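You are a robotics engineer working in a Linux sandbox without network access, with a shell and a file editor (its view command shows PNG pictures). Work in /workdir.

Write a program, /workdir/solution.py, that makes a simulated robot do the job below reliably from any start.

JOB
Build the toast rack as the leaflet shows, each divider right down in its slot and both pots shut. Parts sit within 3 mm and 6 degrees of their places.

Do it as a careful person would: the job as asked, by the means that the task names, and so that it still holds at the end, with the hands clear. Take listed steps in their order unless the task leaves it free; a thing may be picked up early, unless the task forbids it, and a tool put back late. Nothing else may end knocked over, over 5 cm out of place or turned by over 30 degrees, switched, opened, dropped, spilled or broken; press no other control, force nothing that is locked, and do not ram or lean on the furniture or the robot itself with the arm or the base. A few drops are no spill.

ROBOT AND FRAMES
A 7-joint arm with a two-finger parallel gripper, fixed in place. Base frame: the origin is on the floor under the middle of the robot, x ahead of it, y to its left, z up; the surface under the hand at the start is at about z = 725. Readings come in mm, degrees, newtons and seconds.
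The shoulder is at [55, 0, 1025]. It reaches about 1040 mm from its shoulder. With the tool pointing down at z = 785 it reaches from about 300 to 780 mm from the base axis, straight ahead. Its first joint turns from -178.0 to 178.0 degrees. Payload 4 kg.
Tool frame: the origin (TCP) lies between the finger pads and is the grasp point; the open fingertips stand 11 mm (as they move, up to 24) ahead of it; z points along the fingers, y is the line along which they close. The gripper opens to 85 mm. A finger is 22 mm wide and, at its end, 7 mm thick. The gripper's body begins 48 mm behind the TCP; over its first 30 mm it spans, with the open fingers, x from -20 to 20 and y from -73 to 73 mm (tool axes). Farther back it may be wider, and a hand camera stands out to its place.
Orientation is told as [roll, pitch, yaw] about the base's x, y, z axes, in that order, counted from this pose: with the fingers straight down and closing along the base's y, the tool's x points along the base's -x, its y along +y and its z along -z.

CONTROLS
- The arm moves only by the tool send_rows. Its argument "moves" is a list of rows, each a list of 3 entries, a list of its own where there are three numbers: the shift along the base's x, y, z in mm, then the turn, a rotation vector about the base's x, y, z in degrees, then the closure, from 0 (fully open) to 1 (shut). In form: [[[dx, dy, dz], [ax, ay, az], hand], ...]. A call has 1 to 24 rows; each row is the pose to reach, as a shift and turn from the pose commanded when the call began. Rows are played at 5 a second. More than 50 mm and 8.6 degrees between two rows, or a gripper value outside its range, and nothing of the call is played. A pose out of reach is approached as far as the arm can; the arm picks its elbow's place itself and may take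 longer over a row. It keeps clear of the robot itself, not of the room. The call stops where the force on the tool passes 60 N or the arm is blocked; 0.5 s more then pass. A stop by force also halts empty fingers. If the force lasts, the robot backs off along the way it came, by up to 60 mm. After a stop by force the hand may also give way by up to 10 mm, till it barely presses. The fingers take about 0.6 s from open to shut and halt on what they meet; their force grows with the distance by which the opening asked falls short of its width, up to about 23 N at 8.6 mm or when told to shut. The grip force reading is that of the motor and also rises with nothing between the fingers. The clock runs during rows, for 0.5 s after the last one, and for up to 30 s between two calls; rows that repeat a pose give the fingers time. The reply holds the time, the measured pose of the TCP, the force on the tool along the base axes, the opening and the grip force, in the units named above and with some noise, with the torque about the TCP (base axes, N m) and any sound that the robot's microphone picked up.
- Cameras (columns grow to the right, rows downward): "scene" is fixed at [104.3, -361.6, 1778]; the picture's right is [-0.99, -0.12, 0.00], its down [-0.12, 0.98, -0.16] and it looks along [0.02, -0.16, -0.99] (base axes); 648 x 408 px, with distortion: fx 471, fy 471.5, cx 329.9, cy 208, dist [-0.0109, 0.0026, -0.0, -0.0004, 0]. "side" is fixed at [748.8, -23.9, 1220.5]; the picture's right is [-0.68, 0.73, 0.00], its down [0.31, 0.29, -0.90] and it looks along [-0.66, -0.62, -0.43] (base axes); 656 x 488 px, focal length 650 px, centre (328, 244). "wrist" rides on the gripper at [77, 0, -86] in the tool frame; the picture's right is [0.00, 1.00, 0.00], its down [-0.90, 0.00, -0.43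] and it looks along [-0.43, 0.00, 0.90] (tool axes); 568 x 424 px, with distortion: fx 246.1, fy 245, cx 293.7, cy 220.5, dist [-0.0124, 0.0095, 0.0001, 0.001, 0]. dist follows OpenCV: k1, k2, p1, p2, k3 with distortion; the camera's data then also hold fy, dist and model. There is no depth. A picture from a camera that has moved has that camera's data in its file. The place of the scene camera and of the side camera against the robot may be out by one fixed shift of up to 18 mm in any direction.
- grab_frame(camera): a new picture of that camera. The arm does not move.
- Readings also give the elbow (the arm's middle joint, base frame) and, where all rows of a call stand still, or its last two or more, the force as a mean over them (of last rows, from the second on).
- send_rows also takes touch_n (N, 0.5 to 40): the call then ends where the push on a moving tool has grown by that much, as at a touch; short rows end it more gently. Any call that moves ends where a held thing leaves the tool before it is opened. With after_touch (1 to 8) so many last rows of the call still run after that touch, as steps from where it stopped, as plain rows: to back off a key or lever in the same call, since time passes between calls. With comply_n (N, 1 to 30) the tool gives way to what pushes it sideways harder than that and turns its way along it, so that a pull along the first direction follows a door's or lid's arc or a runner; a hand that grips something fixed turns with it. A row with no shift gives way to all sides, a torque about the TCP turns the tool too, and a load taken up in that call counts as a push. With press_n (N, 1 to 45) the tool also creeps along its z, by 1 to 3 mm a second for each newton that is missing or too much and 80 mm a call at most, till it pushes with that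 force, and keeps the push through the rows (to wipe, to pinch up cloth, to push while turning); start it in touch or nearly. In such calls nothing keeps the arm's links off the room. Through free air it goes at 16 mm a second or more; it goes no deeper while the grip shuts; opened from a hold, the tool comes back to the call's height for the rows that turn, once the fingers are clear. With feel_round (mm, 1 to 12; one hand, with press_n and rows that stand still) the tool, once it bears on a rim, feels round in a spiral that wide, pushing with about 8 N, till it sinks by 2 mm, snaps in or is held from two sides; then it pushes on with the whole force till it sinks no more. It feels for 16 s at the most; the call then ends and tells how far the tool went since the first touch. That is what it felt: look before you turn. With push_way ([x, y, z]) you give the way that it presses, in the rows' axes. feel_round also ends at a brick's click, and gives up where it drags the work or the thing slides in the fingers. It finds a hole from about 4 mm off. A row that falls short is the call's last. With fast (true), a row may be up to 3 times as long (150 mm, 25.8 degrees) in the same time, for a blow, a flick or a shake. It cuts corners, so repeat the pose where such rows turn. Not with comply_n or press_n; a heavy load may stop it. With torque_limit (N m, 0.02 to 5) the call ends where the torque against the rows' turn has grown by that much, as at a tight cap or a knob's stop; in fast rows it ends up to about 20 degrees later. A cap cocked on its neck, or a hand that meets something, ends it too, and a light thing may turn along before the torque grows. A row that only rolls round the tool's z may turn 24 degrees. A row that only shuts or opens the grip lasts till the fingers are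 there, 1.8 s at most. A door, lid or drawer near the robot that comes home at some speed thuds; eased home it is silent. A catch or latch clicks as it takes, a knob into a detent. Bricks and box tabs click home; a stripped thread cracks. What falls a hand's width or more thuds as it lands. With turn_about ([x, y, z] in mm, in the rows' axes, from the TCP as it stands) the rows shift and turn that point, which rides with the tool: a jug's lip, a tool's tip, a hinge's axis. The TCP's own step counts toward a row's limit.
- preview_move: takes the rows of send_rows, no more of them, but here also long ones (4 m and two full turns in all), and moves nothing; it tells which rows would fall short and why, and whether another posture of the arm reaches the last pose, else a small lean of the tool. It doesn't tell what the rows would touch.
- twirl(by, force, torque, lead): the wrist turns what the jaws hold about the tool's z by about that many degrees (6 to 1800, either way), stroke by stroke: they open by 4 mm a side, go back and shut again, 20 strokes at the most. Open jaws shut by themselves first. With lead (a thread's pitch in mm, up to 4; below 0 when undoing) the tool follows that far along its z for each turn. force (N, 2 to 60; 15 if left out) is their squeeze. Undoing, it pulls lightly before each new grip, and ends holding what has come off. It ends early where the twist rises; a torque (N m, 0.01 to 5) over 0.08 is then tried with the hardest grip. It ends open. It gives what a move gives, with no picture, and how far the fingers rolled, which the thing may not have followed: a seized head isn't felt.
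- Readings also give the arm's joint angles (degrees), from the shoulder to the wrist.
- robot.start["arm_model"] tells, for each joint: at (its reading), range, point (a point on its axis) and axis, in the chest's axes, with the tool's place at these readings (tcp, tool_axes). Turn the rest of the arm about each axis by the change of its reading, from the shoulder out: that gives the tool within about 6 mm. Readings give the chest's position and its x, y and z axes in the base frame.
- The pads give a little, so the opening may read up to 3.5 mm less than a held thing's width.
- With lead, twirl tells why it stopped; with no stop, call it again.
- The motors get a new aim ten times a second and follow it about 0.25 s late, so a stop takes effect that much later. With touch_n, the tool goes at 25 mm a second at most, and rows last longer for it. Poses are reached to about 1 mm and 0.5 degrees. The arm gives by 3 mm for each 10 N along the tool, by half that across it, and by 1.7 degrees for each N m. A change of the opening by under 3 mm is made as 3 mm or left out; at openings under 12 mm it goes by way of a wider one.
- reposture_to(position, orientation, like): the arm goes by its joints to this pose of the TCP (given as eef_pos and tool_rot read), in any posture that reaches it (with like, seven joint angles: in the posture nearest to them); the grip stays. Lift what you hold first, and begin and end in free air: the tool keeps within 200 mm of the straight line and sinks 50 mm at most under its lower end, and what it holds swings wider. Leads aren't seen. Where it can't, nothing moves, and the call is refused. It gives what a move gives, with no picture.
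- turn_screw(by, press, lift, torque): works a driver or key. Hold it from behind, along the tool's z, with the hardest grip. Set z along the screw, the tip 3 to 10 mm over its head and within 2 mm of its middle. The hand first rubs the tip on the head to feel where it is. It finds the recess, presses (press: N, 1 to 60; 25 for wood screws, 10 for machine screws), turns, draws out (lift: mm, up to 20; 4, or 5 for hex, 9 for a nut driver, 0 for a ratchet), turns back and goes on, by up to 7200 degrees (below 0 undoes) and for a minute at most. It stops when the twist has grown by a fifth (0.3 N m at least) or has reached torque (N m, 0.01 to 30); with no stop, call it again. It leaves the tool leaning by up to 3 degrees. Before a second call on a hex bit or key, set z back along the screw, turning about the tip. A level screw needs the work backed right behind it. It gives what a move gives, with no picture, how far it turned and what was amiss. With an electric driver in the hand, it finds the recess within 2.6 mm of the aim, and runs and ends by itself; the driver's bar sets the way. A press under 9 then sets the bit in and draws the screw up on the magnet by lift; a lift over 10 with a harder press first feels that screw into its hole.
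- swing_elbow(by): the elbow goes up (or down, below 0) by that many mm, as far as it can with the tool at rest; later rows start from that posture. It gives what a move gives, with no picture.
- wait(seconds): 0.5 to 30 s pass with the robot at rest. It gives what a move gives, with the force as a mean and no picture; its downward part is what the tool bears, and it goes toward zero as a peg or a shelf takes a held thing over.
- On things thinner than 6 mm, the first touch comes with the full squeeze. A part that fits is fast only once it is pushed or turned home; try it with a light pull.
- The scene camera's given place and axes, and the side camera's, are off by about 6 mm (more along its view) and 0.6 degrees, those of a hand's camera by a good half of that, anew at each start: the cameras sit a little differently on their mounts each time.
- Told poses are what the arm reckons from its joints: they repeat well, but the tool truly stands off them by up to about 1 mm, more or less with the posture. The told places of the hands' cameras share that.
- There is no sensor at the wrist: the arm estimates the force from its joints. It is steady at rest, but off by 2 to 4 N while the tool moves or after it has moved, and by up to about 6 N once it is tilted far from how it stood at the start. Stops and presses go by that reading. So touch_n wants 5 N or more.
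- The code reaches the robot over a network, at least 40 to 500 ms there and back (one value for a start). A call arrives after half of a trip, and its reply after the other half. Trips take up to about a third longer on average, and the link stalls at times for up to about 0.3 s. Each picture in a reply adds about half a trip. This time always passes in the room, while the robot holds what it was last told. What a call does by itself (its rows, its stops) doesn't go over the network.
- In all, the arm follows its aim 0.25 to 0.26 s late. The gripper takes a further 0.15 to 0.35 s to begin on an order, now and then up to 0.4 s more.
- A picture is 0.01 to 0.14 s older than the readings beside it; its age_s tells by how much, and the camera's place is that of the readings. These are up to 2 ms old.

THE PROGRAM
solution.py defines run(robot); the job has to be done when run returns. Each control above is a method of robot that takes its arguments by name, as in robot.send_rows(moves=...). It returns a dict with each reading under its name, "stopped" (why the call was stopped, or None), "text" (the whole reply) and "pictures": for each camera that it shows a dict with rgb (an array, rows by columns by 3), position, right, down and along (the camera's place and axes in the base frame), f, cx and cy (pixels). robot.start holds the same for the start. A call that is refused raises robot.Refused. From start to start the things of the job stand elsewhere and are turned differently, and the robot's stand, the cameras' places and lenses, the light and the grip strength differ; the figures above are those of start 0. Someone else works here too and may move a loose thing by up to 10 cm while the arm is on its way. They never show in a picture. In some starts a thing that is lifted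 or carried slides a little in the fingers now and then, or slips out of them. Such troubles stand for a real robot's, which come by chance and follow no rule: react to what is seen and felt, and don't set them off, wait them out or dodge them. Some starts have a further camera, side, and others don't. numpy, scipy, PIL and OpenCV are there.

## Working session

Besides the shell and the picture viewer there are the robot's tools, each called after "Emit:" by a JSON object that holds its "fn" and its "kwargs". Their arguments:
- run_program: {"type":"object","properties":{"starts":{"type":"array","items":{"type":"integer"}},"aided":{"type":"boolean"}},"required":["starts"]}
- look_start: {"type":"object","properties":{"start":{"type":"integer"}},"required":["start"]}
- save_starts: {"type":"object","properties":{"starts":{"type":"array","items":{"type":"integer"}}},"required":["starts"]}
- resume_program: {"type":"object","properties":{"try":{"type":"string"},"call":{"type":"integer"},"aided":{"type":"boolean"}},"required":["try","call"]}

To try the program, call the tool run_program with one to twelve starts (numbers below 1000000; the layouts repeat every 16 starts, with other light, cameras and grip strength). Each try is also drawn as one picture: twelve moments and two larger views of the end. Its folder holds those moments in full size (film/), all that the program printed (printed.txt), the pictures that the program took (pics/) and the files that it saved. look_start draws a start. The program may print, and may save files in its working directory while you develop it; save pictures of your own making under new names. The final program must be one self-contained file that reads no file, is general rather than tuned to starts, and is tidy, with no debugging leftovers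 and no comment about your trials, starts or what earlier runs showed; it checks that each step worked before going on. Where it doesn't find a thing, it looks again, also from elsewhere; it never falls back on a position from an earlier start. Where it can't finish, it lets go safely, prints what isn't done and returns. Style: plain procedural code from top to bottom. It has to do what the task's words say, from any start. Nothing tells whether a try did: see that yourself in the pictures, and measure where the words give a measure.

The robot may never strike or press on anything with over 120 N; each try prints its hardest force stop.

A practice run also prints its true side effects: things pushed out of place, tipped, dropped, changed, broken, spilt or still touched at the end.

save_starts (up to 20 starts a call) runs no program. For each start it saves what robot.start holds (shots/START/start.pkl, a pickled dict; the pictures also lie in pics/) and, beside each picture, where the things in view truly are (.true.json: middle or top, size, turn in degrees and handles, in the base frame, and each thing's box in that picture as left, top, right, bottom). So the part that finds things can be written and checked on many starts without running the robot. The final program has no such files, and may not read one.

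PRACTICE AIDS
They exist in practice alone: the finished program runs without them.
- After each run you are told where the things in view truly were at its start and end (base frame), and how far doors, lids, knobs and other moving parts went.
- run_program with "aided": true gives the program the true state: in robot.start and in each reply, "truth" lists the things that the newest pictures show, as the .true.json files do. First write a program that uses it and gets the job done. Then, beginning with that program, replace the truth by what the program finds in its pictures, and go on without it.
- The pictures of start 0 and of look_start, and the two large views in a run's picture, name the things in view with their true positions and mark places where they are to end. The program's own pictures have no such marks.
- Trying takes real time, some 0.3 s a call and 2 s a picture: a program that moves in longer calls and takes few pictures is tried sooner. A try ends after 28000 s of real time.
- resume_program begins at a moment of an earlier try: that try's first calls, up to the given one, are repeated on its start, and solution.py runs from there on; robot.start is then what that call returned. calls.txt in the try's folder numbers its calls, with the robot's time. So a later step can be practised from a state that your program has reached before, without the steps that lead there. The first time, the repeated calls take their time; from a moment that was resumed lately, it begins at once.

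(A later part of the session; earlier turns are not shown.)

Emit:
{"fn": "run_program", "kwargs": {"starts": [13], "aided": true}}

```text
start 13: the program ran to its end; ended at 78 s after 60 calls; force stops 0; side effects: none; picture: runs/004_start13/film.png
truly, at the start (base frame, mm): toast rack base middle [37.0, -608.0, 735.0], turned 91.0 degrees; brass ring handle middle [-220.0, -611.0, 800.0], turned -172.0 degrees; tall walnut divider middle [325.0, -593.0, 780.0], turned 174.0 degrees; tall walnut divider middle [230.0, -583.0, 780.0], turned 174.0 degrees; medium cherry divider middle [373.0, -598.0, 772.0], turned 174.0 degrees; medium cherry divider middle [-267.0, -617.0, 772.0], turned -172.0 degrees; low maple divider middle [278.0, -588.0, 765.0], turned 174.0 degrees; low maple divider middle [-172.0, -604.0, 765.0], turned -172.0 degrees; yellow butter pot middle [-241.0, -475.0, 751.0], turned -61.0 degrees; yellow pot lid middle [353.0, -425.0, 745.0], turned 67.0 degrees; red jam pot middle [272.0, -413.0, 751.0], turned 150.0 degrees; red pot lid middle [-169.0, -369.0, 742.0], turned -148.0 degrees; pink prep board middle [309.0, -521.0, 736.0], turned 174.0 degrees; purple prep board middle [-229.0, -541.0, 736.0], turned -172.0 degrees; toast rack leaflet middle [-55.0, -827.0, 858.0], turned -180.0 degrees
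truly, at the end (base frame, mm): toast rack base middle [37.0, -608.0, 735.0], turned 91.0 degrees; brass ring handle middle [-220.0, -611.0, 800.0], turned -172.0 degrees; tall walnut divider middle [325.0, -593.0, 780.0], turned 174.0 degrees; tall walnut divider middle [230.0, -583.0, 780.0], turned 174.0 degrees; medium cherry divider middle [373.0, -598.0, 772.0], turned 174.0 degrees; medium cherry divider middle [-267.0, -617.0, 772.0], turned -172.0 degrees; low maple divider middle [278.0, -588.0, 765.0], turned 174.0 degrees; low maple divider middle [-172.0, -604.0, 765.0], turned -172.0 degrees; yellow butter pot middle [-241.0, -475.0, 751.0], turned -61.0 degrees; yellow pot lid middle [353.0, -425.0, 745.0], turned 67.0 degrees; red jam pot middle [272.0, -413.0, 751.0], turned 150.0 degrees; red pot lid middle [-169.0, -369.0, 742.0], turned -148.0 degrees; toast rack leaflet middle [-55.0, -827.0, 858.0], turned -180.0 degrees; purple prep board middle [-229.0, -541.0, 736.0], turned -172.0 degrees
base [2.1, -607.8, 893.8] [0.0, 0.0, 0.0] [-95.0, 48.1, 1.3, 60.9, -1.0, 71.0, -83.8]
base [36.8, -608.2, 821.7] [0.0, 0.0, 0.0] [-91.3, 52.2, 2.1, 66.5, -1.9, 61.3, -86.5]
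base [65.8, -608.4, 806.0] [-0.1, 22.0, -0.2] [-72.5, 56.9, 13.9, 64.9, 11.4, 63.1, -105.2]
base [37.0, -642.9, 895.3] [-0.1, 0.0, 89.9] [-97.0, 54.1, -12.9, 49.6, 10.6, 77.2, -3.2]
base [36.6, -608.4, 821.5] [-0.1, 0.0, 89.9] [-98.7, 53.3, -13.5, 66.0, 12.2, 62.0, -5.4]
base [36.7, -579.3, 806.4] [-0.1, 22.0, 89.8] [-103.1, 42.0, -15.3, 101.7, 30.9, 17.4, -24.6]
base [71.9, -608.2, 893.2] [0.0, 0.0, -179.9] [-107.5, 55.5, -46.1, 60.4, 37.5, 77.6, 67.6]
base [37.5, -607.9, 821.6] [0.0, 0.0, -179.9] [-111.2, 60.2, -44.8, 65.3, 40.8, 69.5, 68.1]
base [8.5, -608.7, 806.0] [0.0, 22.0, 179.9] [-125.6, 69.2, -54.7, 60.0, 29.9, 69.9, 85.3]
walnut [177.5, -583.5, 847.8] [-0.3, -34.8, 0.3] [-109.1, 55.0, -26.5, 73.3, -15.9, 57.4, -78.1]
row [301.9, -609.8, 906.4] [0.1, 0.1, 89.8] [-76.3, 57.4, -25.3, 43.0, 21.4, 82.7, -31.0]
cherry [415.1, -595.0, 953.4] [0.3, -1.4, 180.0] [-58.8, 71.3, -35.6, 1.2, 36.9, 108.3, 58.5]
yellow pot lid [336.0, -421.7, 921.5] [0.1, 33.5, 179.9] [-111.6, 42.4, -57.0, 102.7, 6.5, 36.3, 62.6]
yellow pot lid [381.7, -422.0, 919.2] [0.2, -1.5, 179.9] [-69.6, 40.6, -32.0, 77.9, 23.0, 68.7, 35.0]
red jam pot [255.1, -409.2, 927.7] [0.4, 33.6, -180.0] [-122.0, 36.8, -53.1, 107.2, -6.1, 40.3, 81.7]
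red jam pot [300.8, -410.3, 924.7] [0.6, -1.6, 179.8] [-76.5, 32.4, -28.0, 90.1, 18.3, 62.4, 43.3]
handle [-89.7, -584.7, 1020.3] [0.8, -1.4, -179.9] [-115.3, 45.5, -31.1, 48.0, 23.0, 90.1, 92.9]
grip [-85.8, -584.8, 1073.4] [0.6, 33.4, 180.0] [-122.6, 61.4, -41.3, 13.5, 2.6, 117.1, 99.1]
grip [-85.8, -584.8, 1073.4] [0.6, 33.4, 180.0] [-122.6, 61.4, -41.3, 13.5, 2.6, 117.1, 99.1]
```

```bash
cd /workdir && python3 - <<'E'
import cv2,pickle,numpy as np
L=pickle.load(open('runs/004_start13/log.pkl','rb'))
print([(i,l['tag'],l['open']) for i,l in enumerate(L)])
def m(idx,f,cols=3):
    ims=[cv2.resize(L[i]['pic']['rgb'][:,:,::-1],(568,424)) for i in idx]
    cv2.imwrite(f,np.vstack([np.hstack(ims[k:k+cols]) for k in range(0,len(ims),cols)]))
m([1,2,4,9,10,11,13,15,16],'pics/a.png')
E
```

```text
[(0, 'base', 85.3), (1, 'base', 85.3), (2, 'base', 85.3), (3, 'base', 85.3), (4, 'base', 85.3), (5, 'base', 85.3), (6, 'base', 85.3), (7, 'base', 85.3), (8, 'base', 85.3), (9, 'walnut', 85.3), (10, 'row', 85.3), (11, 'cherry', 85.3), (12, 'yellow pot lid', 85.3), (13, 'yellow pot lid', 85.3), (14, 'red jam pot', 85.3), (15, 'red jam pot', 85.3), (16, 'handle', 85.3), (17, 'grip', 59.3), (18, 'side', 59.3), (19, 'grip', 8.1), (20, 'side', 8.1)]
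```

View /workdir/pics/a.png

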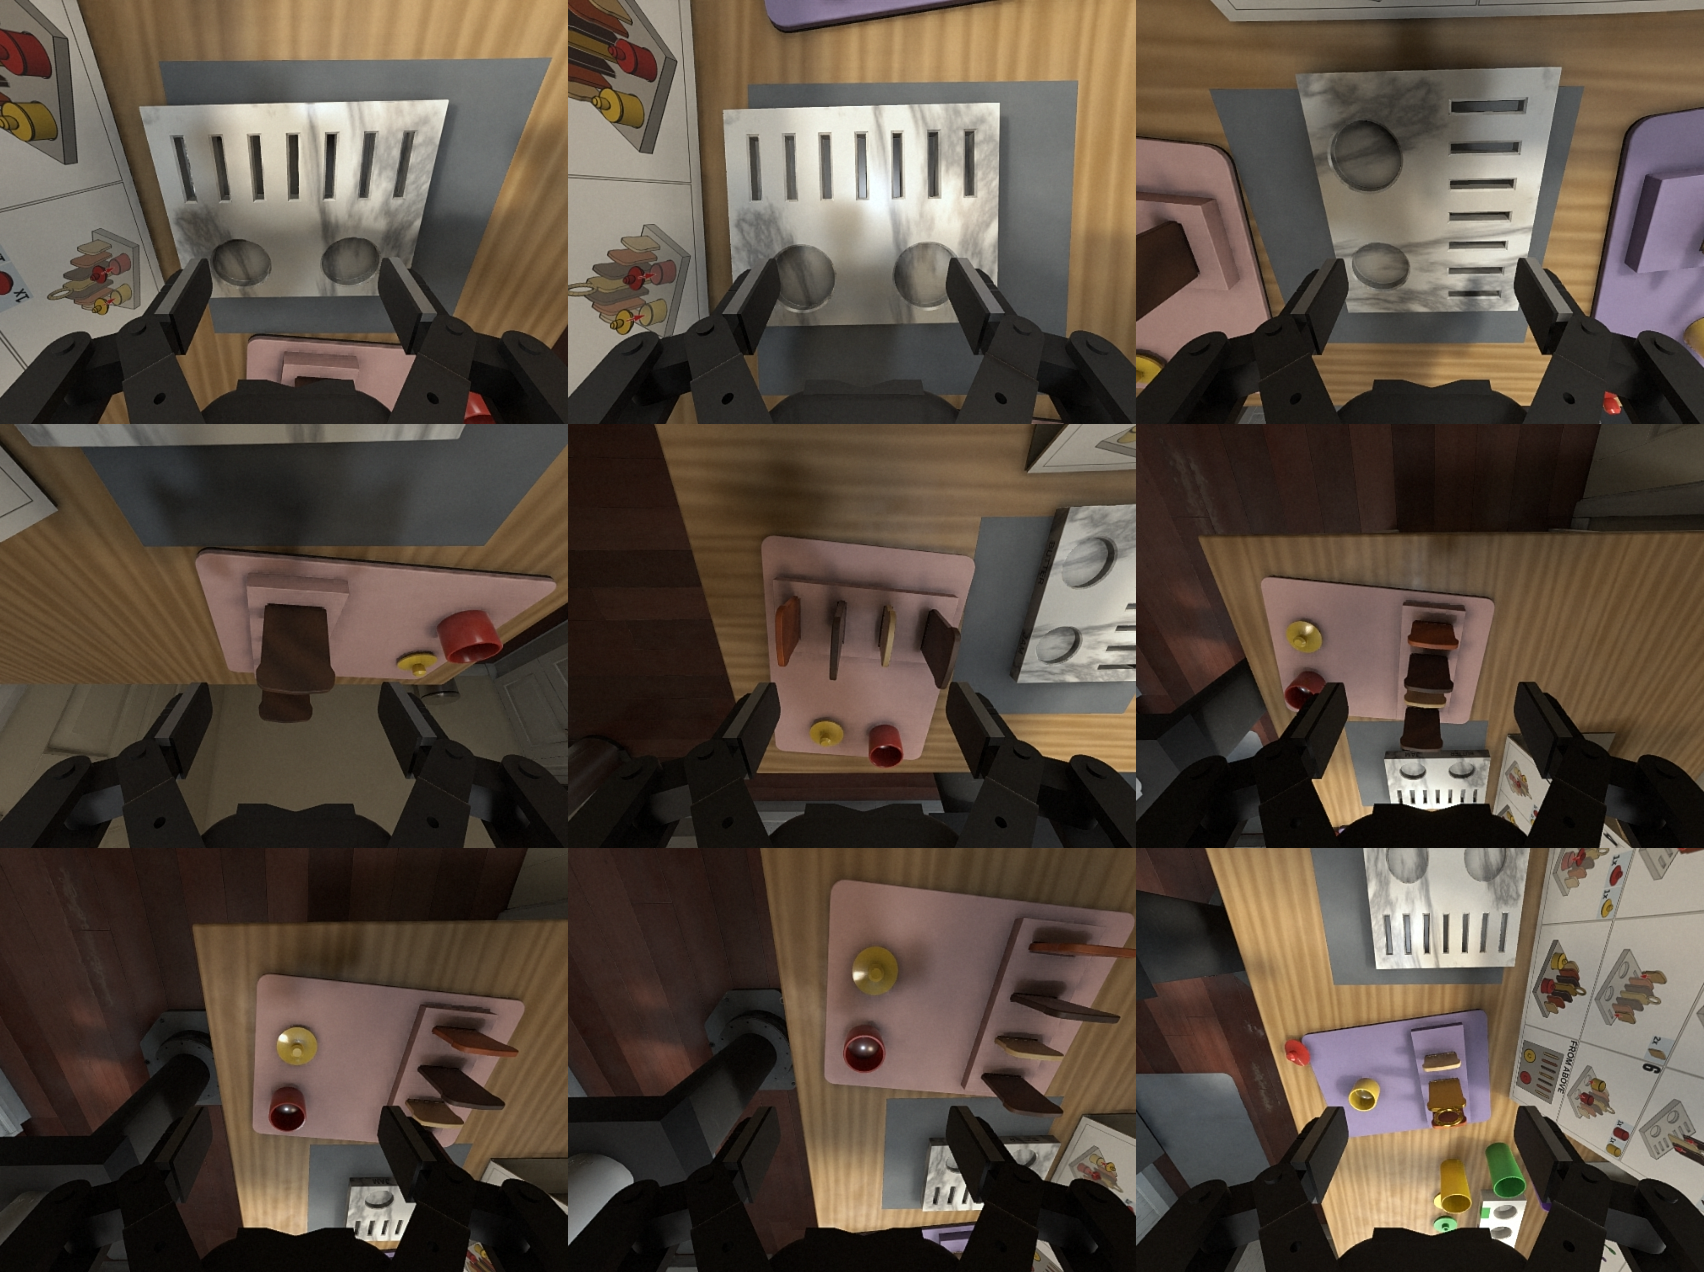

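```bash
cd /workdir && cat > dev/base_lib.py <<'E'
import numpy as np, cv2, pickle, time
from scipy.spatial.transform import Rotation as Rot
R0=np.diag([-1.,1.,-1.])
def R_of(rpy): return Rot.from_euler('xyz',rpy,degrees=True).as_matrix()@R0
def rpy_of(R): return Rot.from_matrix(R@R0).as_euler('xyz',degrees=True)
def Rz(a): return Rot.from_euler('z',a,degrees=True).as_matrix()
def Ry(a): return Rot.from_euler('y',a,degrees=True).as_matrix()
def Rx(a): return Rot.from_euler('x',a,degrees=True).as_matrix()
S={}
LOG=[]
def sync(o):
    S['last']=o; S['p']=np.array(o['eef_pos'],float); S['R']=R_of(o['tool_rot'])
    if 'truth' in o:
        S['tr']=o['truth']
def init(robot):
    S['r']=robot; sync(robot.start); S['g']=0.0; S['truth']=robot.start.get('truth'); S['yaw']=0
def go(p=None,R=None,g=None,step=45,astep=8,hold=1,**kw):
    p=S['p'] if p is None else np.array(p,float); R=S['R'] if R is None else R; g=S['g'] if g is None else g
    while True:
        d=p-S['p']; rv=Rot.from_matrix(R@S['R'].T).as_rotvec(degrees=True)
        n=int(max(1,np.ceil(np.linalg.norm(d)/step),np.ceil(np.linalg.norm(rv)/astep)))
        m=min(24-hold,n)
        rows=[[(d*(k+1)/n).tolist(),(rv*(k+1)/n).tolist(),g] for k in range(m)]
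        if m==n: rows+=[rows[-1]]*hold
        o=S['r'].send_rows(moves=rows,**kw); sync(o); S['g']=g
        if o['stopped']: print('stopped',o['stopped'])
        if o['stopped'] or m==n: return o
def grip(g):
    o=S['r'].send_rows(moves=[[[0,0,0],[0,0,0],g]]*2); sync(o); S['g']=g; return o
def thing(name,k=0):
    return [t for t in S['truth'] if t['name']==name][k]
def snap(tag,cam='wrist'):
    o=S['r'].grab_frame(camera=cam); l=S['last']
    LOG.append(dict(tag=tag,cam=cam,pic=o['pictures'][cam],pos=l['eef_pos'],rot=l['tool_rot'],open=l['opening'],j=l['joint angles'],truth=o.get('truth')))
    print(len(LOG)-1,tag,l['eef_pos'],l['tool_rot'],l['opening'],l['contact_force'])
def turn(yaw):
    y0=S['yaw']; n=int(np.ceil(abs(yaw-y0)/120))
    for k in range(n): go(R=Rz(y0+(yaw-y0)*(k+1)/n)@R0)
    S['yaw']=yaw
CAMP=np.array([77,0,-86.]); CAMA=np.array([-0.43,0,0.903])
def view(target,yaw,dist,tilt=0):
    R=Rz(yaw)@Ry(tilt)@R0
    return np.array(target)-R@(CAMP+CAMA*dist),R
E
cat dev/base_lib.py > solution.py; cat >> solution.py <<'E'
def up(z=940): go([S['p'][0],S['p'][1],z],Rz(S['yaw'])@R0)
def run(robot):
  try:
    init(robot)
    t=np.array(thing('tall walnut divider',1)['centre'])
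    turn(-6)
    go([t[0]-60,t[1],940])
    p,R=view(t+[0,0,15],-6,165,-35); go(p,R,hold=2); snap('walnut'); up()
    for n in ('yellow pot lid','red jam pot'):
        c=np.array(thing(n)['centre'])
        go([c[0],c[1],940]); 
        if n[0]=='y': turn(150)
        for dist,tilt in ((155,20),(145,0),(165,-38)):
            p,R=view(c,150,dist,tilt); go(p,R,hold=2); snap(n)
        up()
    turn(8)
    c=np.array(thing('medium cherry divider',1)['centre'])
    go([c[0]-30,c[1],940])
    p,R=view(c+[0,0,50],8,165,-30); go(p,R,hold=2); snap('cherry'); up()
    c=np.array(thing('red pot lid')['centre'])
    go([c[0],c[1],940])
    for dist,tilt in ((155,20),(165,-38)):
        p,R=view(c,8,dist,tilt); go(p,R,hold=2); snap('redlid')
    up()
    turn(188)
    c=np.array(thing('brass ring handle')['centre'])
    go([c[0]+100,c[1],940])
    p,R=view(c+[0,0,25],188,190,-40); go(p,R,hold=2); snap('handle'); up()
    # edge grip of handle
    go([c[0],c[1],940]); go([c[0],c[1],870],g=0.05); snap('pre'); go([c[0],c[1],815],step=15); snap('pre2')
    print(grip(1.0)['text']); snap('held')
    go([c[0],c[1],900],step=15); print(S['last']['text']); snap('lifted')
    go([c[0],c[1],960]); go([300,-400,1000]); turn(130); snap('show'); snap('show','side')
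    go([500,-200,1040]); snap('show','side'); turn(220); snap('show','side')
    go([300,-400,1000]); turn(188); 
    b=np.array(thing('toast rack base')['centre'])
    go([b[0],b[1],960]); turn(91); snap('overbase'); go([b[0]-33,b[1],835]); snap('overslot'); snap('o','side')
  finally:
    pickle.dump(LOG,open('log.pkl','wb'))
E
```

```text
(no output)
```

Emit:
{"fn": "run_program", "kwargs": {"starts": [13], "aided": true}}

```text
start 13: the program ran to its end; ended at 99 s after 67 calls; force stops 0; side effects: rack handle is still touched; picture: runs/005_start13/film.png
truly, at the start (base frame, mm): toast rack base middle [37.0, -608.0, 735.0], turned 91.0 degrees; brass ring handle middle [-220.0, -611.0, 800.0], turned -172.0 degrees; tall walnut divider middle [325.0, -593.0, 780.0], turned 174.0 degrees; tall walnut divider middle [230.0, -583.0, 780.0], turned 174.0 degrees; medium cherry divider middle [373.0, -598.0, 772.0], turned 174.0 degrees; medium cherry divider middle [-267.0, -617.0, 772.0], turned -172.0 degrees; low maple divider middle [278.0, -588.0, 765.0], turned 174.0 degrees; low maple divider middle [-172.0, -604.0, 765.0], turned -172.0 degrees; yellow butter pot middle [-241.0, -475.0, 751.0], turned -61.0 degrees; yellow pot lid middle [353.0, -425.0, 745.0], turned 67.0 degrees; red jam pot middle [272.0, -413.0, 751.0], turned 150.0 degrees; red pot lid middle [-169.0, -369.0, 742.0], turned -148.0 degrees; pink prep board middle [309.0, -521.0, 736.0], turned 174.0 degrees; purple prep board middle [-229.0, -541.0, 736.0], turned -172.0 degrees; toast rack leaflet middle [-55.0, -827.0, 858.0], turned -180.0 degrees
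truly, at the end (base frame, mm): toast rack base middle [37.0, -608.0, 735.0], turned 91.0 degrees; brass ring handle middle [4.0, -608.0, 821.0], turned 91.0 degrees; tall walnut divider middle [325.0, -593.0, 780.0], turned 174.0 degrees; tall walnut divider middle [230.0, -583.0, 780.0], turned 174.0 degrees; medium cherry divider middle [373.0, -598.0, 772.0], turned 174.0 degrees; medium cherry divider middle [-267.0, -617.0, 772.0], turned -172.0 degrees; low maple divider middle [278.0, -588.0, 765.0], turned 174.0 degrees; low maple divider middle [-172.0, -604.0, 765.0], turned -172.0 degrees; yellow butter pot middle [-241.0, -475.0, 751.0], turned -61.0 degrees; yellow pot lid middle [353.0, -425.0, 745.0], turned 67.0 degrees; red jam pot middle [272.0, -413.0, 751.0], turned 150.0 degrees; red pot lid middle [-169.0, -369.0, 742.0], turned -148.0 degrees; toast rack leaflet middle [-55.0, -827.0, 858.0], turned -180.0 degrees; purple prep board middle [-229.0, -541.0, 736.0], turned -172.0 degrees; pink prep board middle [309.0, -521.0, 736.0], turned 174.0 degrees; green beaker middle [-405.0, -730.0, 769.0], turned -180.0 degrees
850.7] [0.3, -34.9, -6.3] 85.3 [0.3, -0.7, 0.0]
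1 yellow pot lid [328.5, -410.4, 793.0] [-0.1, 19.7, 149.9] 85.3 [-0.3, -0.6, -0.5]
2 yellow pot lid [340.4, -417.7, 789.1] [0.2, 0.2, 150.0] 85.3 [-0.8, 0.7, -1.0]
3 yellow pot lid [382.8, -441.5, 799.6] [-0.3, -37.8, 150.5] 85.3 [1.5, 0.9, -0.7]
4 red jam pot [248.0, -399.7, 798.1] [0.0, 19.7, 150.0] 85.3 [-0.5, 1.0, 0.3]
5 red jam pot [258.9, -405.4, 795.5] [-0.1, 0.0, 150.4] 85.3 [0.1, 1.4, -1.2]
6 red jam pot [301.7, -429.9, 804.7] [0.4, -38.0, 149.5] 85.3 [1.9, 1.4, -1.9]
7 cherry [-285.0, -611.6, 937.4] [-0.6, -0.2, 8.0] 85.3 [-0.6, 0.6, -0.7]
8 redlid [-141.8, -365.7, 789.9] [0.2, 19.9, 7.9] 85.3 [-0.1, 0.8, -0.6]
9 redlid [-201.9, -373.2, 795.0] [-0.2, -37.8, 8.2] 85.3 [0.9, 0.7, 1.4]
10 handle [-162.9, -602.9, 888.0] [0.1, -40.1, -172.0] 85.3 [-0.3, 2.6, -1.2]
11 pre [-219.8, -611.3, 870.5] [-0.3, 0.0, -171.9] 81.1 [-0.6, 1.7, 0.0]
12 pre2 [-220.4, -610.7, 814.5] [-0.3, 0.0, -171.9] 81.1 [0.1, 0.9, -0.4]
t: 71.5
eef_pos: [-220.3, -610.9, 814.9]
tool_rot: [-0.3, 0.0, -171.9]
contact_force: [-0.2, 1.0, 0.1]
mean force: [-0.15, 0.92, -0.2]
ft_torque: [-0.09, -0.19, 0.18]
opening: 57.2
finger_force: 39.2
joint angles: [-122.1, 64.7, -23.8, 44.3, 22.4, 74.5, 113.2]
elbow: [-147.0, -318.0, 1207.0]
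joints allow a turn about the tool's z of: [310.0, -70.0]
chest position: [-0.0, -0.1, 1024.7]
chest axes: [[1.0, 0.0, 0.0], [0.0, 1.0, 0.0], [0.0, 0.0, 1.0]]
13 held [-220.3, -610.9, 814.9] [-0.3, 0.0, -171.9] 57.2 [-0.2, 1.0, 0.1]
t: 73.7
eef_pos: [-219.9, -611.5, 899.7]
tool_rot: [-0.2, -0.1, -171.9]
contact_force: [0.3, 0.8, -2.6]
ft_torque: [-0.06, -0.35, 0.03]
opening: 57.2
finger_force: 38.6
joint angles: [-121.5, 61.2, -26.2, 36.2, 23.0, 85.9, 114.5]
elbow: [-137.0, -310.0, 1230.2]
joints allow a turn about the tool's z of: [310.0, -60.0]
chest position: [-0.0, -0.1, 1024.7]
chest axes: [[1.0, 0.0, 0.0], [0.0, 1.0, 0.0], [0.0, 0.0, 1.0]]
14 lifted [-219.9, -611.5, 899.7] [-0.2, -0.1, -171.9] 57.2 [0.3, 0.8, -2.6]
15 show [300.5, -399.9, 999.8] [0.0, 0.2, 130.0] 57.2 [0.7, 2.0, -2.8]
16 show [300.5, -399.9, 999.8] [0.0, 0.2, 130.0] 57.2 [0.7, 2.0, -2.8]
17 show [499.4, -199.7, 1040.4] [0.1, -0.1, 129.9] 57.2 [0.6, 1.0, -1.9]
18 show [500.2, -200.1, 1040.6] [-0.1, 0.0, -140.0] 57.2 [0.4, 0.7, -1.6]
19 overbase [37.4, -608.2, 959.7] [0.1, 0.0, 90.9] 57.2 [-0.3, 2.0, -1.3]
20 overslot [3.2, -607.4, 835.1] [0.1, 0.0, 91.0] 57.2 [0.0, 0.4, -1.7]
21 o [3.2, -607.4, 835.1] [0.1, 0.0, 91.0] 57.2 [0.0, 0.4, -1.7]
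```

```bash
cd /workdir && cat > dev/m.py <<'E'
import cv2,pickle,numpy as np,sys
L=pickle.load(open(sys.argv[1]+'/log.pkl','rb'))
idx=[int(a) for a in sys.argv[2].split(',')]; cols=int(sys.argv[3]) if len(sys.argv)>3 else 3
ims=[]
for i in idx:
    im=cv2.resize(L[i]['pic']['rgb'][:,:,::-1],(568,424)).copy(); cv2.putText(im,f"{i} {L[i]['tag']}",(5,18),0,0.6,(0,255,0),1); ims.append(im)
while len(ims)%cols: ims.append(np.zeros_like(ims[0]))
cv2.imwrite('pics/a.png',np.vstack([np.hstack(ims[k:k+cols]) for k in range(0,len(ims),cols)]))
E
python3 dev/m.py runs/005_start13 1,3,4,6,9,10,15,17,20; grep -c stopped runs/005_start13/printed.txt;  grep -A3 -B3 stopped runs/005_start13/printed.txt | head -20
```

```text
0
```

View /workdir/pics/a.png

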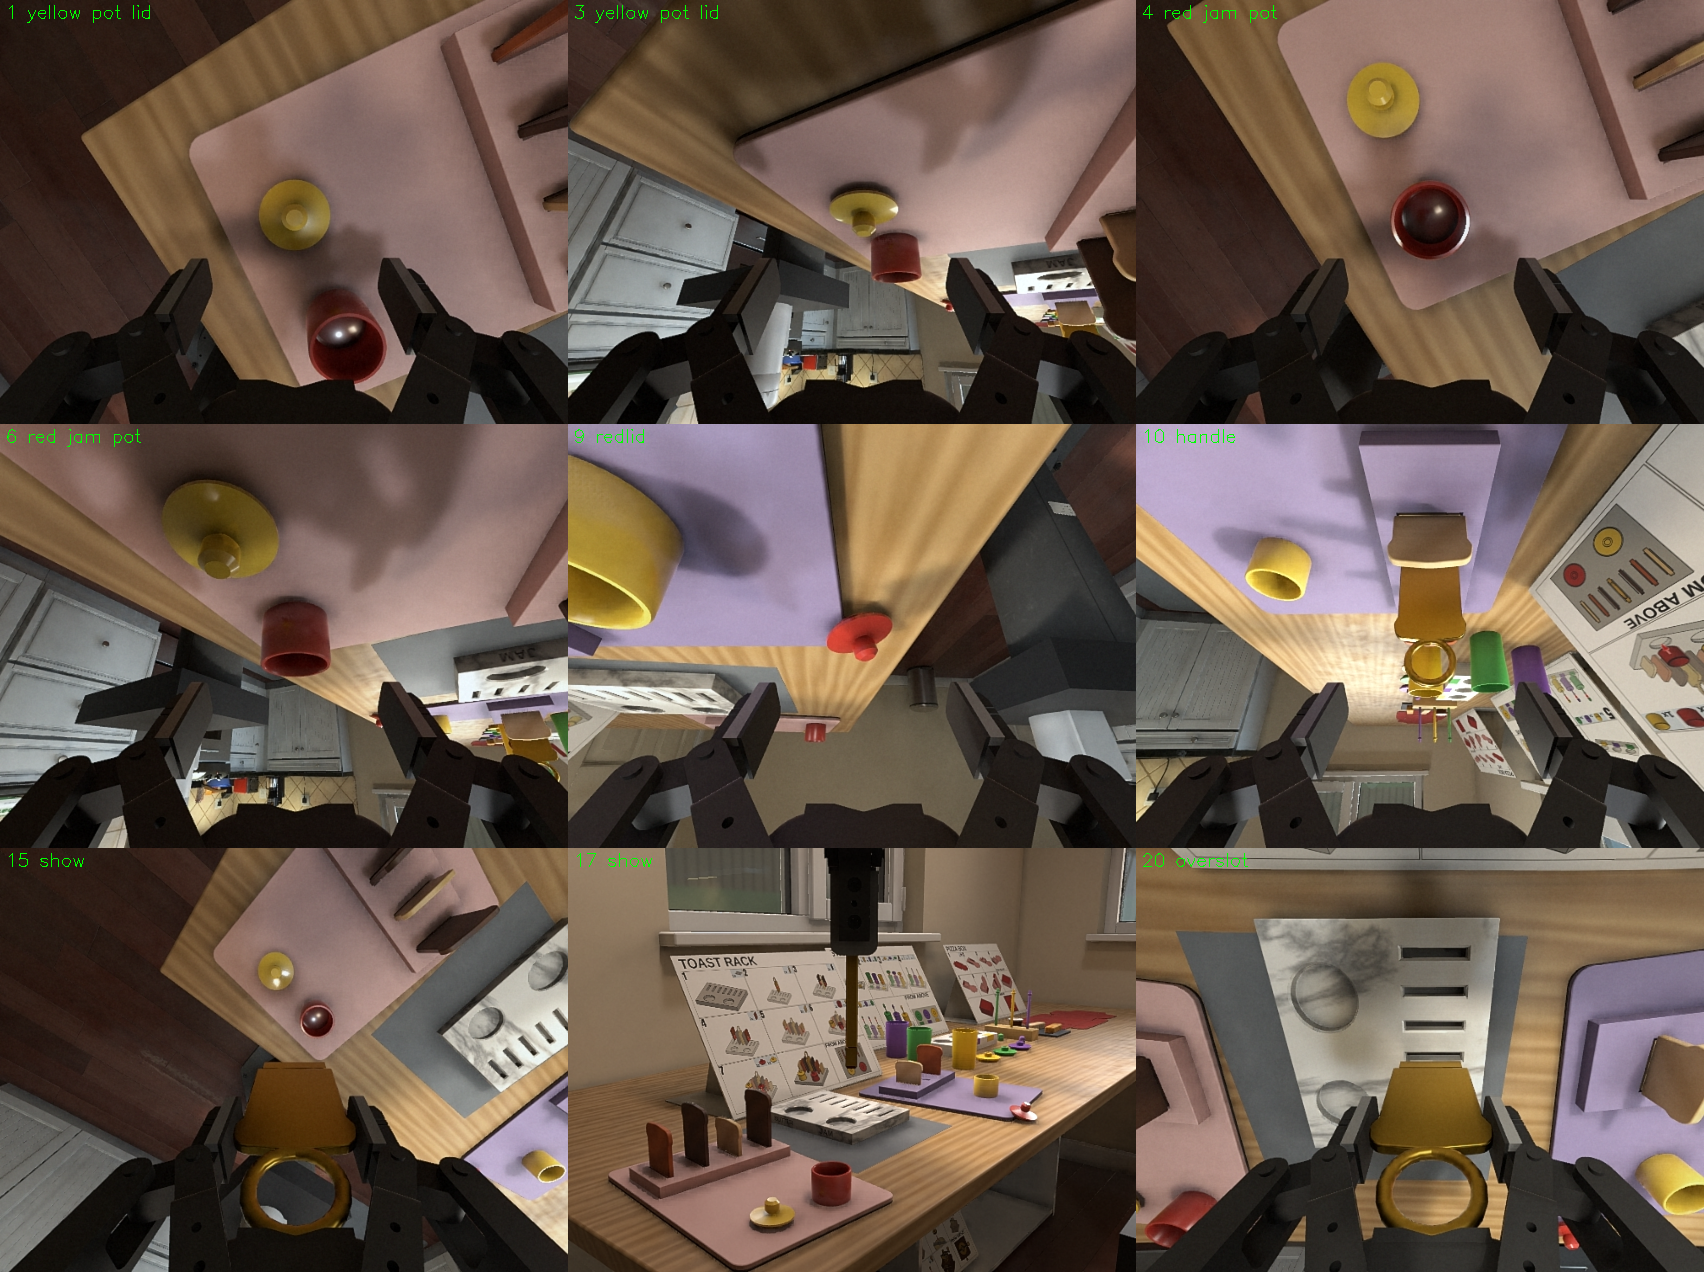

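```bash
cd /workdir && cat > dev/geo.py <<'E'
import numpy as np, cv2, pickle
from scipy.spatial.transform import Rotation as Rot
from base_lib import R0,R_of,Rz,Ry,Rx
def cam_of(pic,corr=None):
    R=np.array([pic['right'],pic['down'],pic['along']],float).T
    u,_,vt=np.linalg.svd(R); R=u@vt
    p=np.array(pic['position'],float)
    if corr is not None:
        p=p+R@corr[:3]; R=R@Rot.from_rotvec(corr[3:6],degrees=True).as_matrix()
    return dict(p=p,R=R,fx=pic['f'],fy=pic.get('fy',pic['f']),cx=pic['cx'],cy=pic['cy'],k=np.array(pic.get('dist',np.zeros(5)),float),rgb=pic['rgb'])
def proj(c,P):
    q=(np.asarray(P,float)-c['p'])@c['R']; x=q[...,0]/q[...,2]; y=q[...,1]/q[...,2]
    k1,k2,p1,p2,k3=c['k']; r=x*x+y*y; s=1+r*(k1+r*(k2+r*k3))
    return np.stack([c['fx']*(x*s+2*p1*x*y+p2*(r+2*x*x))+c['cx'],c['fy']*(y*s+p1*(r+2*y*y)+2*p2*x*y)+c['cy']],-1)
def rect(c,o,ex,ey,x0,x1,y0,y1,s):
    xs=np.arange(x0,x1,1/s); ys=np.arange(y1,y0,-1/s)
    P=np.array(o)+xs[None,:,None]*np.array(ex)+ys[:,None,None]*np.array(ey)
    uv=proj(c,P).astype(np.float32)
    return cv2.remap(c['rgb'],uv[...,0],uv[...,1],cv2.INTER_CUBIC)
def grid(im,x0,x1,y0,y1,s,step=10,gain=1.0):
    im=np.clip(im[:,:,::-1]*gain,0,255).astype(np.uint8).copy(); ov=im.copy()
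    for x in range(int(np.ceil(x0/step))*step,int(x1),step):
        u=int(round((x-x0)*s)); cv2.line(ov,(u,0),(u,im.shape[0]),(0,255,0),1); cv2.putText(im,str(x),(u+1,10),0,0.33,(255,255,0),1)
    for y in range(int(np.ceil(y0/step))*step,int(y1),step):
        v=int(round((y1-y)*s)); cv2.line(ov,(0,v),(im.shape[1],v),(0,255,0),1); cv2.putText(im,str(y),(1,v-1),0,0.33,(255,255,0),1)
    return cv2.addWeighted(im,0.75,ov,0.25,0)
E
cd dev && python3 - <<'E'
from geo import *
L=pickle.load(open('../runs/004_start13/log.pkl','rb'))
for l in L[:9]:
    c=cam_of(l['pic']); R=R_of(l['rot']); print(np.round(R.T@(c['p']-l['pos']),2), np.round(Rot.from_matrix(R.T@c['R']).as_rotvec(degrees=True),2), l['pic']['age_s'])
print(L[0]['pic']['position'],L[0]['pic']['right'],L[0]['pic']['dist'])
c=cam_of(L[2]['pic']); R=Rz(91)
im=rect(c,[37,-608,745],R[:,0],R[:,1],-105,105,-90,90,5)
cv2.imwrite('../pics/a.png',grid(im,-105,105,-90,90,5))
E
```

```text
[ 77.    1.  -85.8] [-19.98 -19.95  88.43] 0.021
[ 76.8   1.  -86. ] [-19.96 -19.97  88.4 ] 0.018
[ 76.99   0.91 -85.38] [-20.03 -19.96  88.45] 0.029
[ 75.9    0.22 -85.8 ] [-19.97 -19.99  88.4 ] 0.041
[ 7.58e+01  2.00e-02 -8.56e+01] [-20.02 -20.03  88.36] 0.021
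[ 75.8    0.22 -86.18] [-20.01 -20.02  88.37] 0.039
[ 76.5   -1.07 -86.1 ] [-19.95 -20.05  88.4 ] 0.017
[ 76.4   -0.87 -86.  ] [-19.94 -20.06  88.42] 0.024
[ 76.45  -0.97 -85.92] [-19.96 -20.    88.38] 0.044
[ -74.9 -606.8  979.6] [6.e-04 1.e+00 5.e-04] [-0.0124  0.0095  0.0001  0.001   0.    ]
```

View /workdir/pics/a.png

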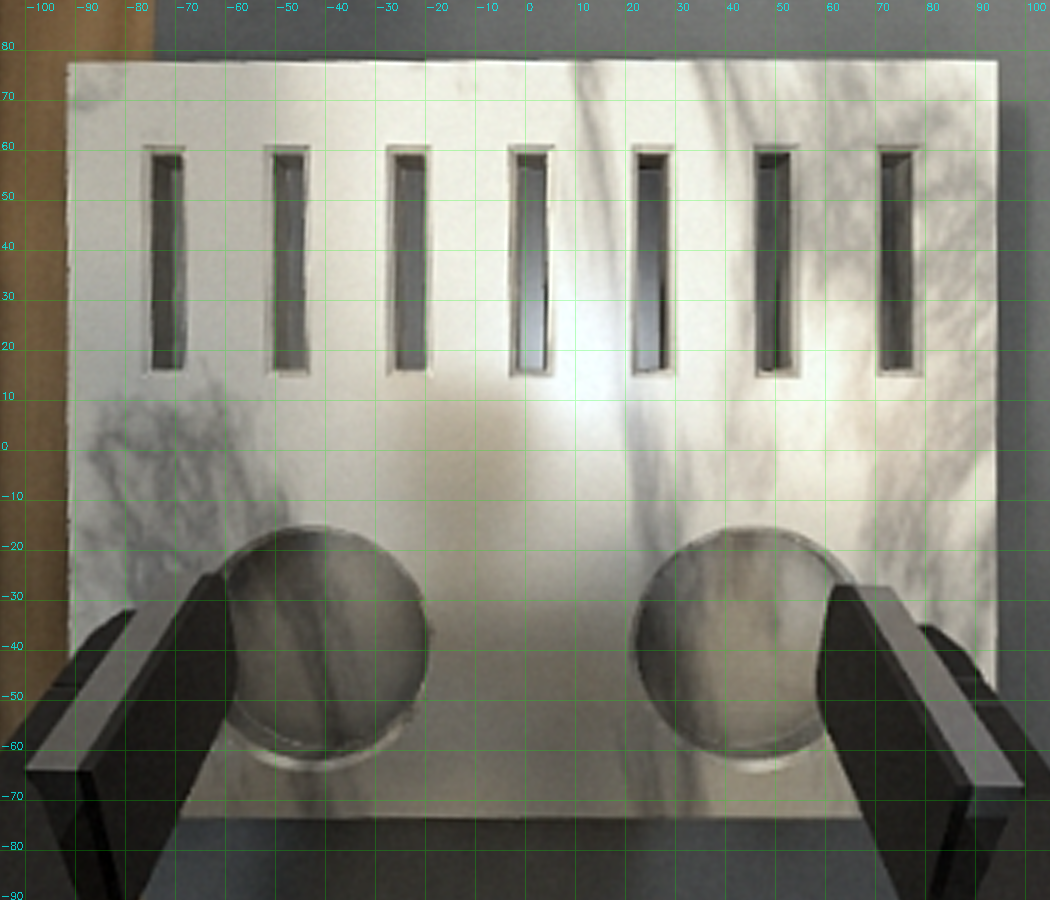

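```bash
cd /workdir/dev && cat > ba1.py <<'E'
from geo import *
from scipy.optimize import least_squares
from scipy.ndimage import map_coordinates, gaussian_filter1d
import sys
L=pickle.load(open('../runs/004_start13/log.pkl','rb'))[:9]
def fingermask(rgb):
    g=cv2.cvtColor(rgb,cv2.COLOR_RGB2GRAY); m=np.zeros(g.shape,np.uint8)
    cv2.fillPoly(m,[np.array([(0,330),(110,310),(180,252),(216,252),(218,310),(190,375),(400,372),(374,305),(376,252),(410,252),(480,310),(568,330),(568,424),(0,424)])],1); return m
def model(d):
    W,H,pitch,sy,sw,sl,wx,wy,wr=d
    P=[];N=[];K=[]
    def rc(cx,cy,w,h,z,k,step,m=3):
        for s in (-1,1):
            for t in np.linspace(-1,1,step[0]): P.append((cx+t*(w/2-m),cy+s*h/2,z));N.append((0,s,0));K.append(k)
            for t in np.linspace(-1,1,step[1]): P.append((cx+s*w/2,cy+t*(h/2-m),z));N.append((s,0,0));K.append(k)
    rc(0,0,W,H,0,0,(40,32))
    for i in range(-3,4): rc(i*pitch,sy,sw,sl,-1.2,1,(2,10),2.5)
    for s in (-1,1):
        for a in np.arange(0,6.28,0.2): P.append((s*wx+wr*np.cos(a),wy+wr*np.sin(a),-1.2));N.append((np.cos(a),np.sin(a),0));K.append(2)
    return np.array(P),np.array(N,float),np.array(K)
MODE=sys.argv[1]
def cam(l,x):
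    pic=dict(l['pic'])
    if MODE=='tcp':
        R=R_of(l['rot']); pic['position']=np.array(l['pos'])+R@np.array([76.5,0,-86])
    return cam_of(pic,x[:6])
x=np.array([0,0,0,0,0,0, 37,-608,745,91, 190,155,25,38,6.8,43,45,-41,24.])
def world(x):
    P,N,K=model(x[10:]); R=Rz(x[9]); return P@R.T+x[6:9],N@R.T,K
for it,rng in enumerate((9,6,4,3,2,2)):
    P,N,K=world(x); obs=[]
    for l in L:
        c=cam(l,x); uv=proj(c,P); T=np.cross(N,[0,0,1]); t=proj(c,P+T)-uv; t/=np.linalg.norm(t,axis=1)[:,None]; n=np.c_[t[:,1],-t[:,0]]
        n*=np.sign(((proj(c,P+N)-uv)*n).sum(1))[:,None]
        s=np.arange(-rng-1,rng+1.01,0.25); g=cv2.cvtColor(c['rgb'],cv2.COLOR_RGB2GRAY).astype(float)
        pr=sum(map_coordinates(g,[(uv[:,1,None]+n[:,1,None]*s+k*t[:,1,None]),(uv[:,0,None]+n[:,0,None]*s+k*t[:,0,None])],order=3) for k in(-1,0,1))/3
        d=gaussian_filter1d(pr,2,axis=1,order=1)*4*np.where(K==0,-1,1)[:,None]
        j=d[:,4:-4].argmax(1)+4; r=np.arange(len(j)); a,b,cc=d[r,j-1],d[r,j],d[r,j+1]
        off=s[j]+0.25*np.clip(0.5*(a-cc)/(a-2*b+cc-1e-9),-1,1)
        m=fingermask(c['rgb']); ok=(b>6)&(uv[:,0]>5)&(uv[:,0]<562)&(uv[:,1]>5)&(uv[:,1]<418)
        ok[ok]&=m[uv[ok,1].astype(int),uv[ok,0].astype(int)]==0
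        if it<2: ok&=K==0
        obs.append((ok,uv+n*off[:,None],n))
    def res(x,split=False):
        P,N,K=world(x); o=[((proj(cam(l,x),P[ok])-q[ok])*n[ok]).sum(1) for l,(ok,q,n) in zip(L,obs)]
        if split: return o
        return np.concatenate(o+[[(x[12]-25)*100],(x[10:]-x0[10:])*(0.01 if it>=2 else 100)])
    x0=x.copy(); r=least_squares(res,x,loss='soft_l1',f_scale=0.2); x=r.x
    print(np.round(x,2),np.round([np.median(abs(o)) for o in res(x,True)],2))
E
python3 ba1.py cam | tail -3; python3 ba1.py tcp | tail -3
```

```text
  3.6720e+01 -6.0703e+02  7.4443e+02  9.1070e+01  1.9002e+02  1.5498e+02
  2.5000e+01  3.6520e+01  6.7300e+00  4.4650e+01  4.4910e+01 -4.2180e+01
  2.4030e+01] [0.18 0.16 0.19 0.14 0.17 0.24 0.14 0.18 0.2 ]
  3.6970e+01 -6.0798e+02  7.4430e+02  9.1000e+01  1.8995e+02  1.5499e+02
  2.5000e+01  3.6530e+01  6.7300e+00  4.4640e+01  4.4870e+01 -4.2190e+01
  2.4030e+01] [0.17 0.21 0.2  0.13 0.32 0.22 0.17 0.18 0.23]
```

```bash
cd /workdir/dev && sed -i '1a np.set_printoptions(suppress=True,linewidth=200)' ba1.py && cat >> ba1.py <<'E'
P,N,K=world(x)
for k in range(3):
    print(k,np.round([np.median(abs(o[K[ok]==k])) for o,(ok,q,n) in zip(res(x,True),obs)],2))
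# per view pose with shared mount
for i,l in enumerate(L):
    ok,q,n=obs[i]
    def f(d):
        y=x.copy(); y[6:10]+=d; P,N,K=world(y); return ((proj(cam(l,y),P[ok])-q[ok])*n[ok]).sum(1)
    print(i,np.round(least_squares(f,np.zeros(4),loss='soft_l1',f_scale=0.2).x,2))
E
python3 ba1.py cam | tail -13; python3 ba1.py tcp | tail -13
```

```text
[   0.06    0.66   -3.22   -0.35   -0.11    0.02   36.72 -607.03  744.43   91.07  190.02  154.98   25.     36.52    6.73   44.65   44.91  -42.18   24.03] [0.18 0.16 0.19 0.14 0.17 0.24 0.14 0.18 0.2 ]
0 [0.14 0.1  0.12 0.12 0.15 0.24 0.08 0.13 0.13]
1 [0.25 0.18 0.24 0.12 0.16 0.22 0.18 0.19 0.28]
2 [0.19 0.28 0.55 0.25 0.48 0.5  0.59 0.78 0.46]
0 [-0.16 -0.01 -0.17 -0.04]
1 [ 0.02 -0.07  0.06 -0.05]
2 [-0.09  0.01 -0.17 -0.02]
3 [ 0.02 -0.2   0.13 -0.11]
4 [ 0.03  0.08  0.01 -0.  ]
5 [0.09 0.11 0.18 0.07]
6 [-0.01  0.06 -0.03  0.05]
7 [ 0.02 -0.05  0.08  0.01]
8 [ 0.03 -0.1  -0.05  0.01]
[   0.1     0.45   -2.98   -0.33   -0.13    0.08   36.97 -607.98  744.3    91.    189.95  154.99   25.     36.53    6.73   44.64   44.87  -42.19   24.03] [0.17 0.21 0.2  0.13 0.32 0.22 0.17 0.18 0.23]
0 [0.11 0.17 0.16 0.12 0.33 0.2  0.12 0.09 0.15]
1 [0.22 0.23 0.2  0.11 0.3  0.2  0.17 0.21 0.31]
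2 [0.19 0.36 0.39 0.29 0.48 0.49 0.59 0.84 0.43]
0 [-0.1  -0.1  -0.18 -0.04]
1 [-0.08 -0.13 -0.14 -0.04]
2 [ 0.08  0.02  0.11 -0.01]
3 [ 0.02 -0.05  0.1  -0.1 ]
4 [-0.18  0.14  0.22 -0.01]
5 [0.09 0.05 0.17 0.07]
6 [-0.06 -0.04 -0.34  0.06]
7 [ 0.04  0.03 -0.11  0.01]
8 [ 0.07 -0.12 -0.06  0.02]
```

```bash
cd /workdir/dev && python3 - <<'E'
from geo import *
L=pickle.load(open('../runs/005_start13/log.pkl','rb'))
corr=np.array([0.06,0.66,-3.22,-0.35,-0.11,0.02])
out=[]
# walnut face toward the camera
c=cam_of(L[0]['pic'],corr); R=Rz(174); o=np.array([230,-583+1,736.5])+3*R[:,0]
out.append(grid(rect(c,o,R[:,1],[0,0,1],-40,40,-5,135,7),-40,40,-5,135,7,5,2.0))
# handle in the hand
for i in (20,):
    c=cam_of(L[i]['pic'],corr); R=R_of(L[i]['rot']); o=np.array(L[i]['pos'])+[0,1,0]+R@[3,0,815-736.5]
    out.append(grid(rect(c,o,R[:,1],-R[:,2],-40,40,-5,135,7),-40,40,-5,135,7,5,1.4))
c=cam_of(L[10]['pic'],corr); R=Rz(-172); o=np.array([-172,-604+1,736.5])-3*R[:,0]
out.append(grid(rect(c,o,R[:,1],[0,0,1],-40,40,-5,135,7),-40,40,-5,135,7,5,1.0))
cv2.imwrite('../pics/a.png',np.hstack(out))
E
```

```text
(no output)
```

View /workdir/pics/a.png

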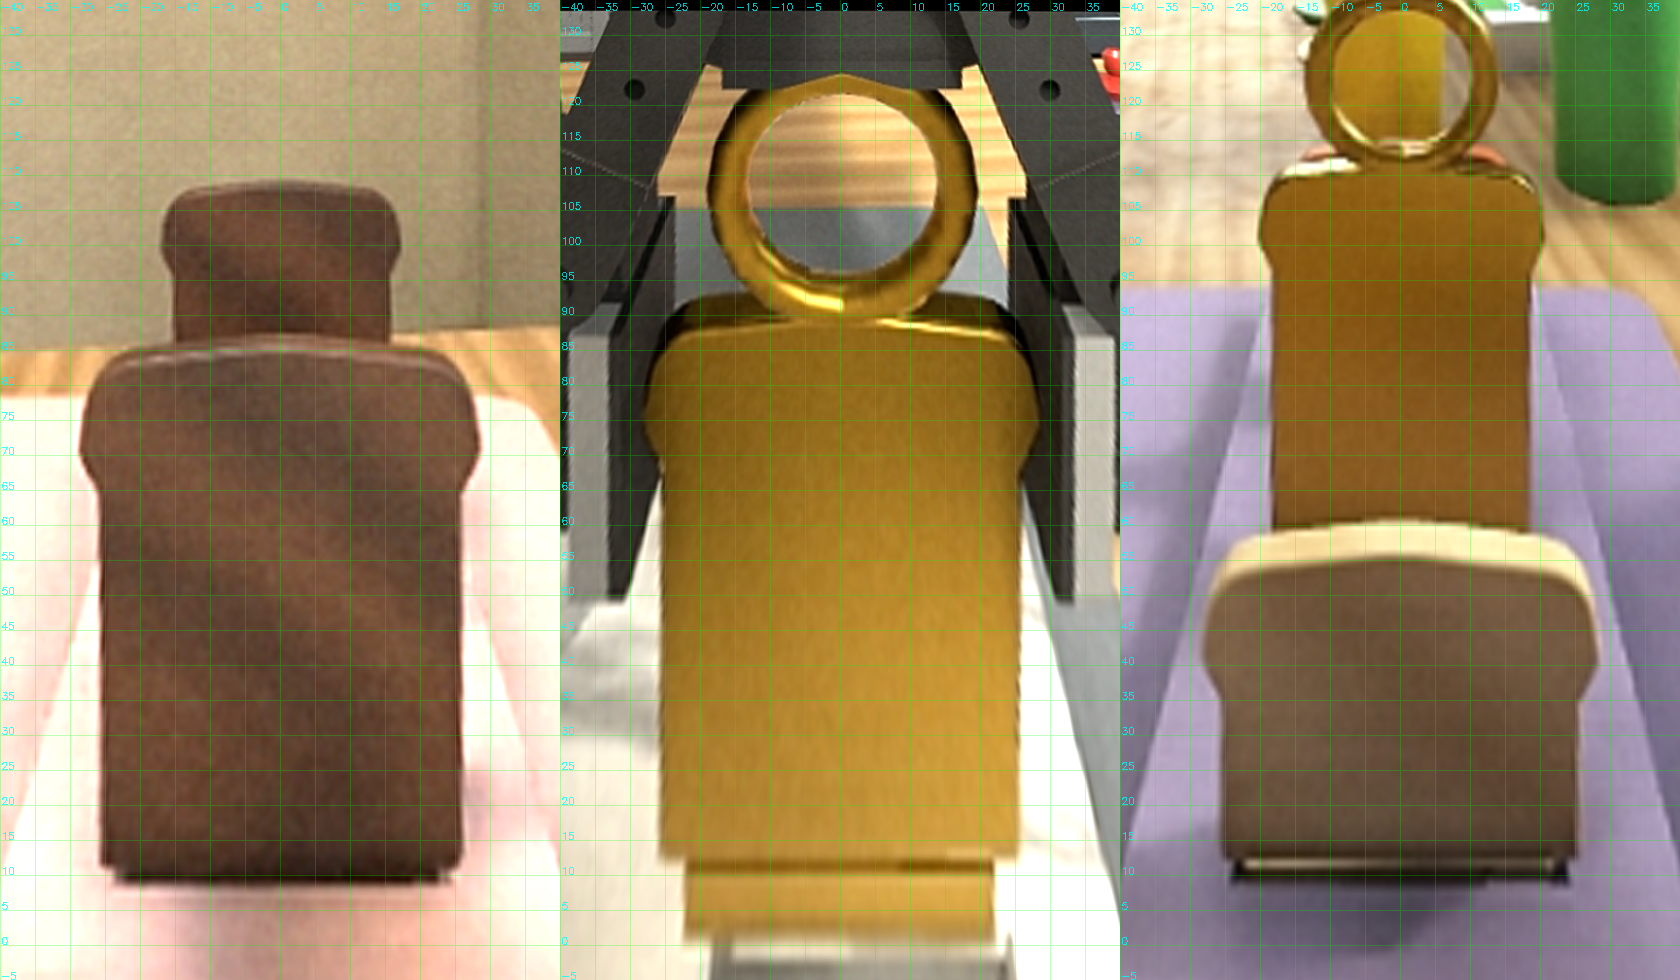

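```bash
cd /workdir/dev && python3 - <<'E'
from geo import *
L=pickle.load(open('../runs/005_start13/log.pkl','rb'))
corr=np.array([0.06,0.66,-3.22,-0.35,-0.11,0.02])
out=[]
for i,o in ((3,[353,-424,733]),(6,[353,-424,733]),(6,[272,-412,733])):
    c=cam_of(L[i]['pic'],corr); o=np.array(o,float); d=o-c['p']; print(d, np.degrees(np.arcsin(-d[2]/np.linalg.norm(d)))); d[2]=0; d/=np.linalg.norm(d); ex=np.cross(d,[0,0,1])
    out.append(grid(rect(c,o,ex,[0,0,1],-32,32,-22,55,8),-32,32,-22,55,8,5,1.8))
top=np.hstack(out)
a=cv2.imread('../shots/0/pics/000_side.png')[0:180,360:520]; b=cv2.imread('../shots/3/pics/000_side.png')[0:120,240:400]
s=pickle.load(open('../shots/5/start.pkl','rb'))['pictures']['scene']['rgb'][60:220,130:290,::-1]
g=lambda im:(255*(cv2.resize(im,(512,int(im.shape[0]*3.2)),interpolation=cv2.INTER_CUBIC)/255.)**0.55).astype(np.uint8)
bot=np.zeros((576,top.shape[1],3),np.uint8)
for k,im in enumerate((a,b,s)): im=g(im); bot[:im.shape[0],k*512:k*512+512]=im
cv2.imwrite('../pics/a.png',np.vstack([top,bot]))
E
```

```text
[-130.40653733   74.13775472  -89.13695982] 30.719476094155812
[-48.81115336  63.34682488 -93.62594758] 49.497589690558286
[-129.81115336   75.34682488  -93.62594758] 31.955249499064017
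```

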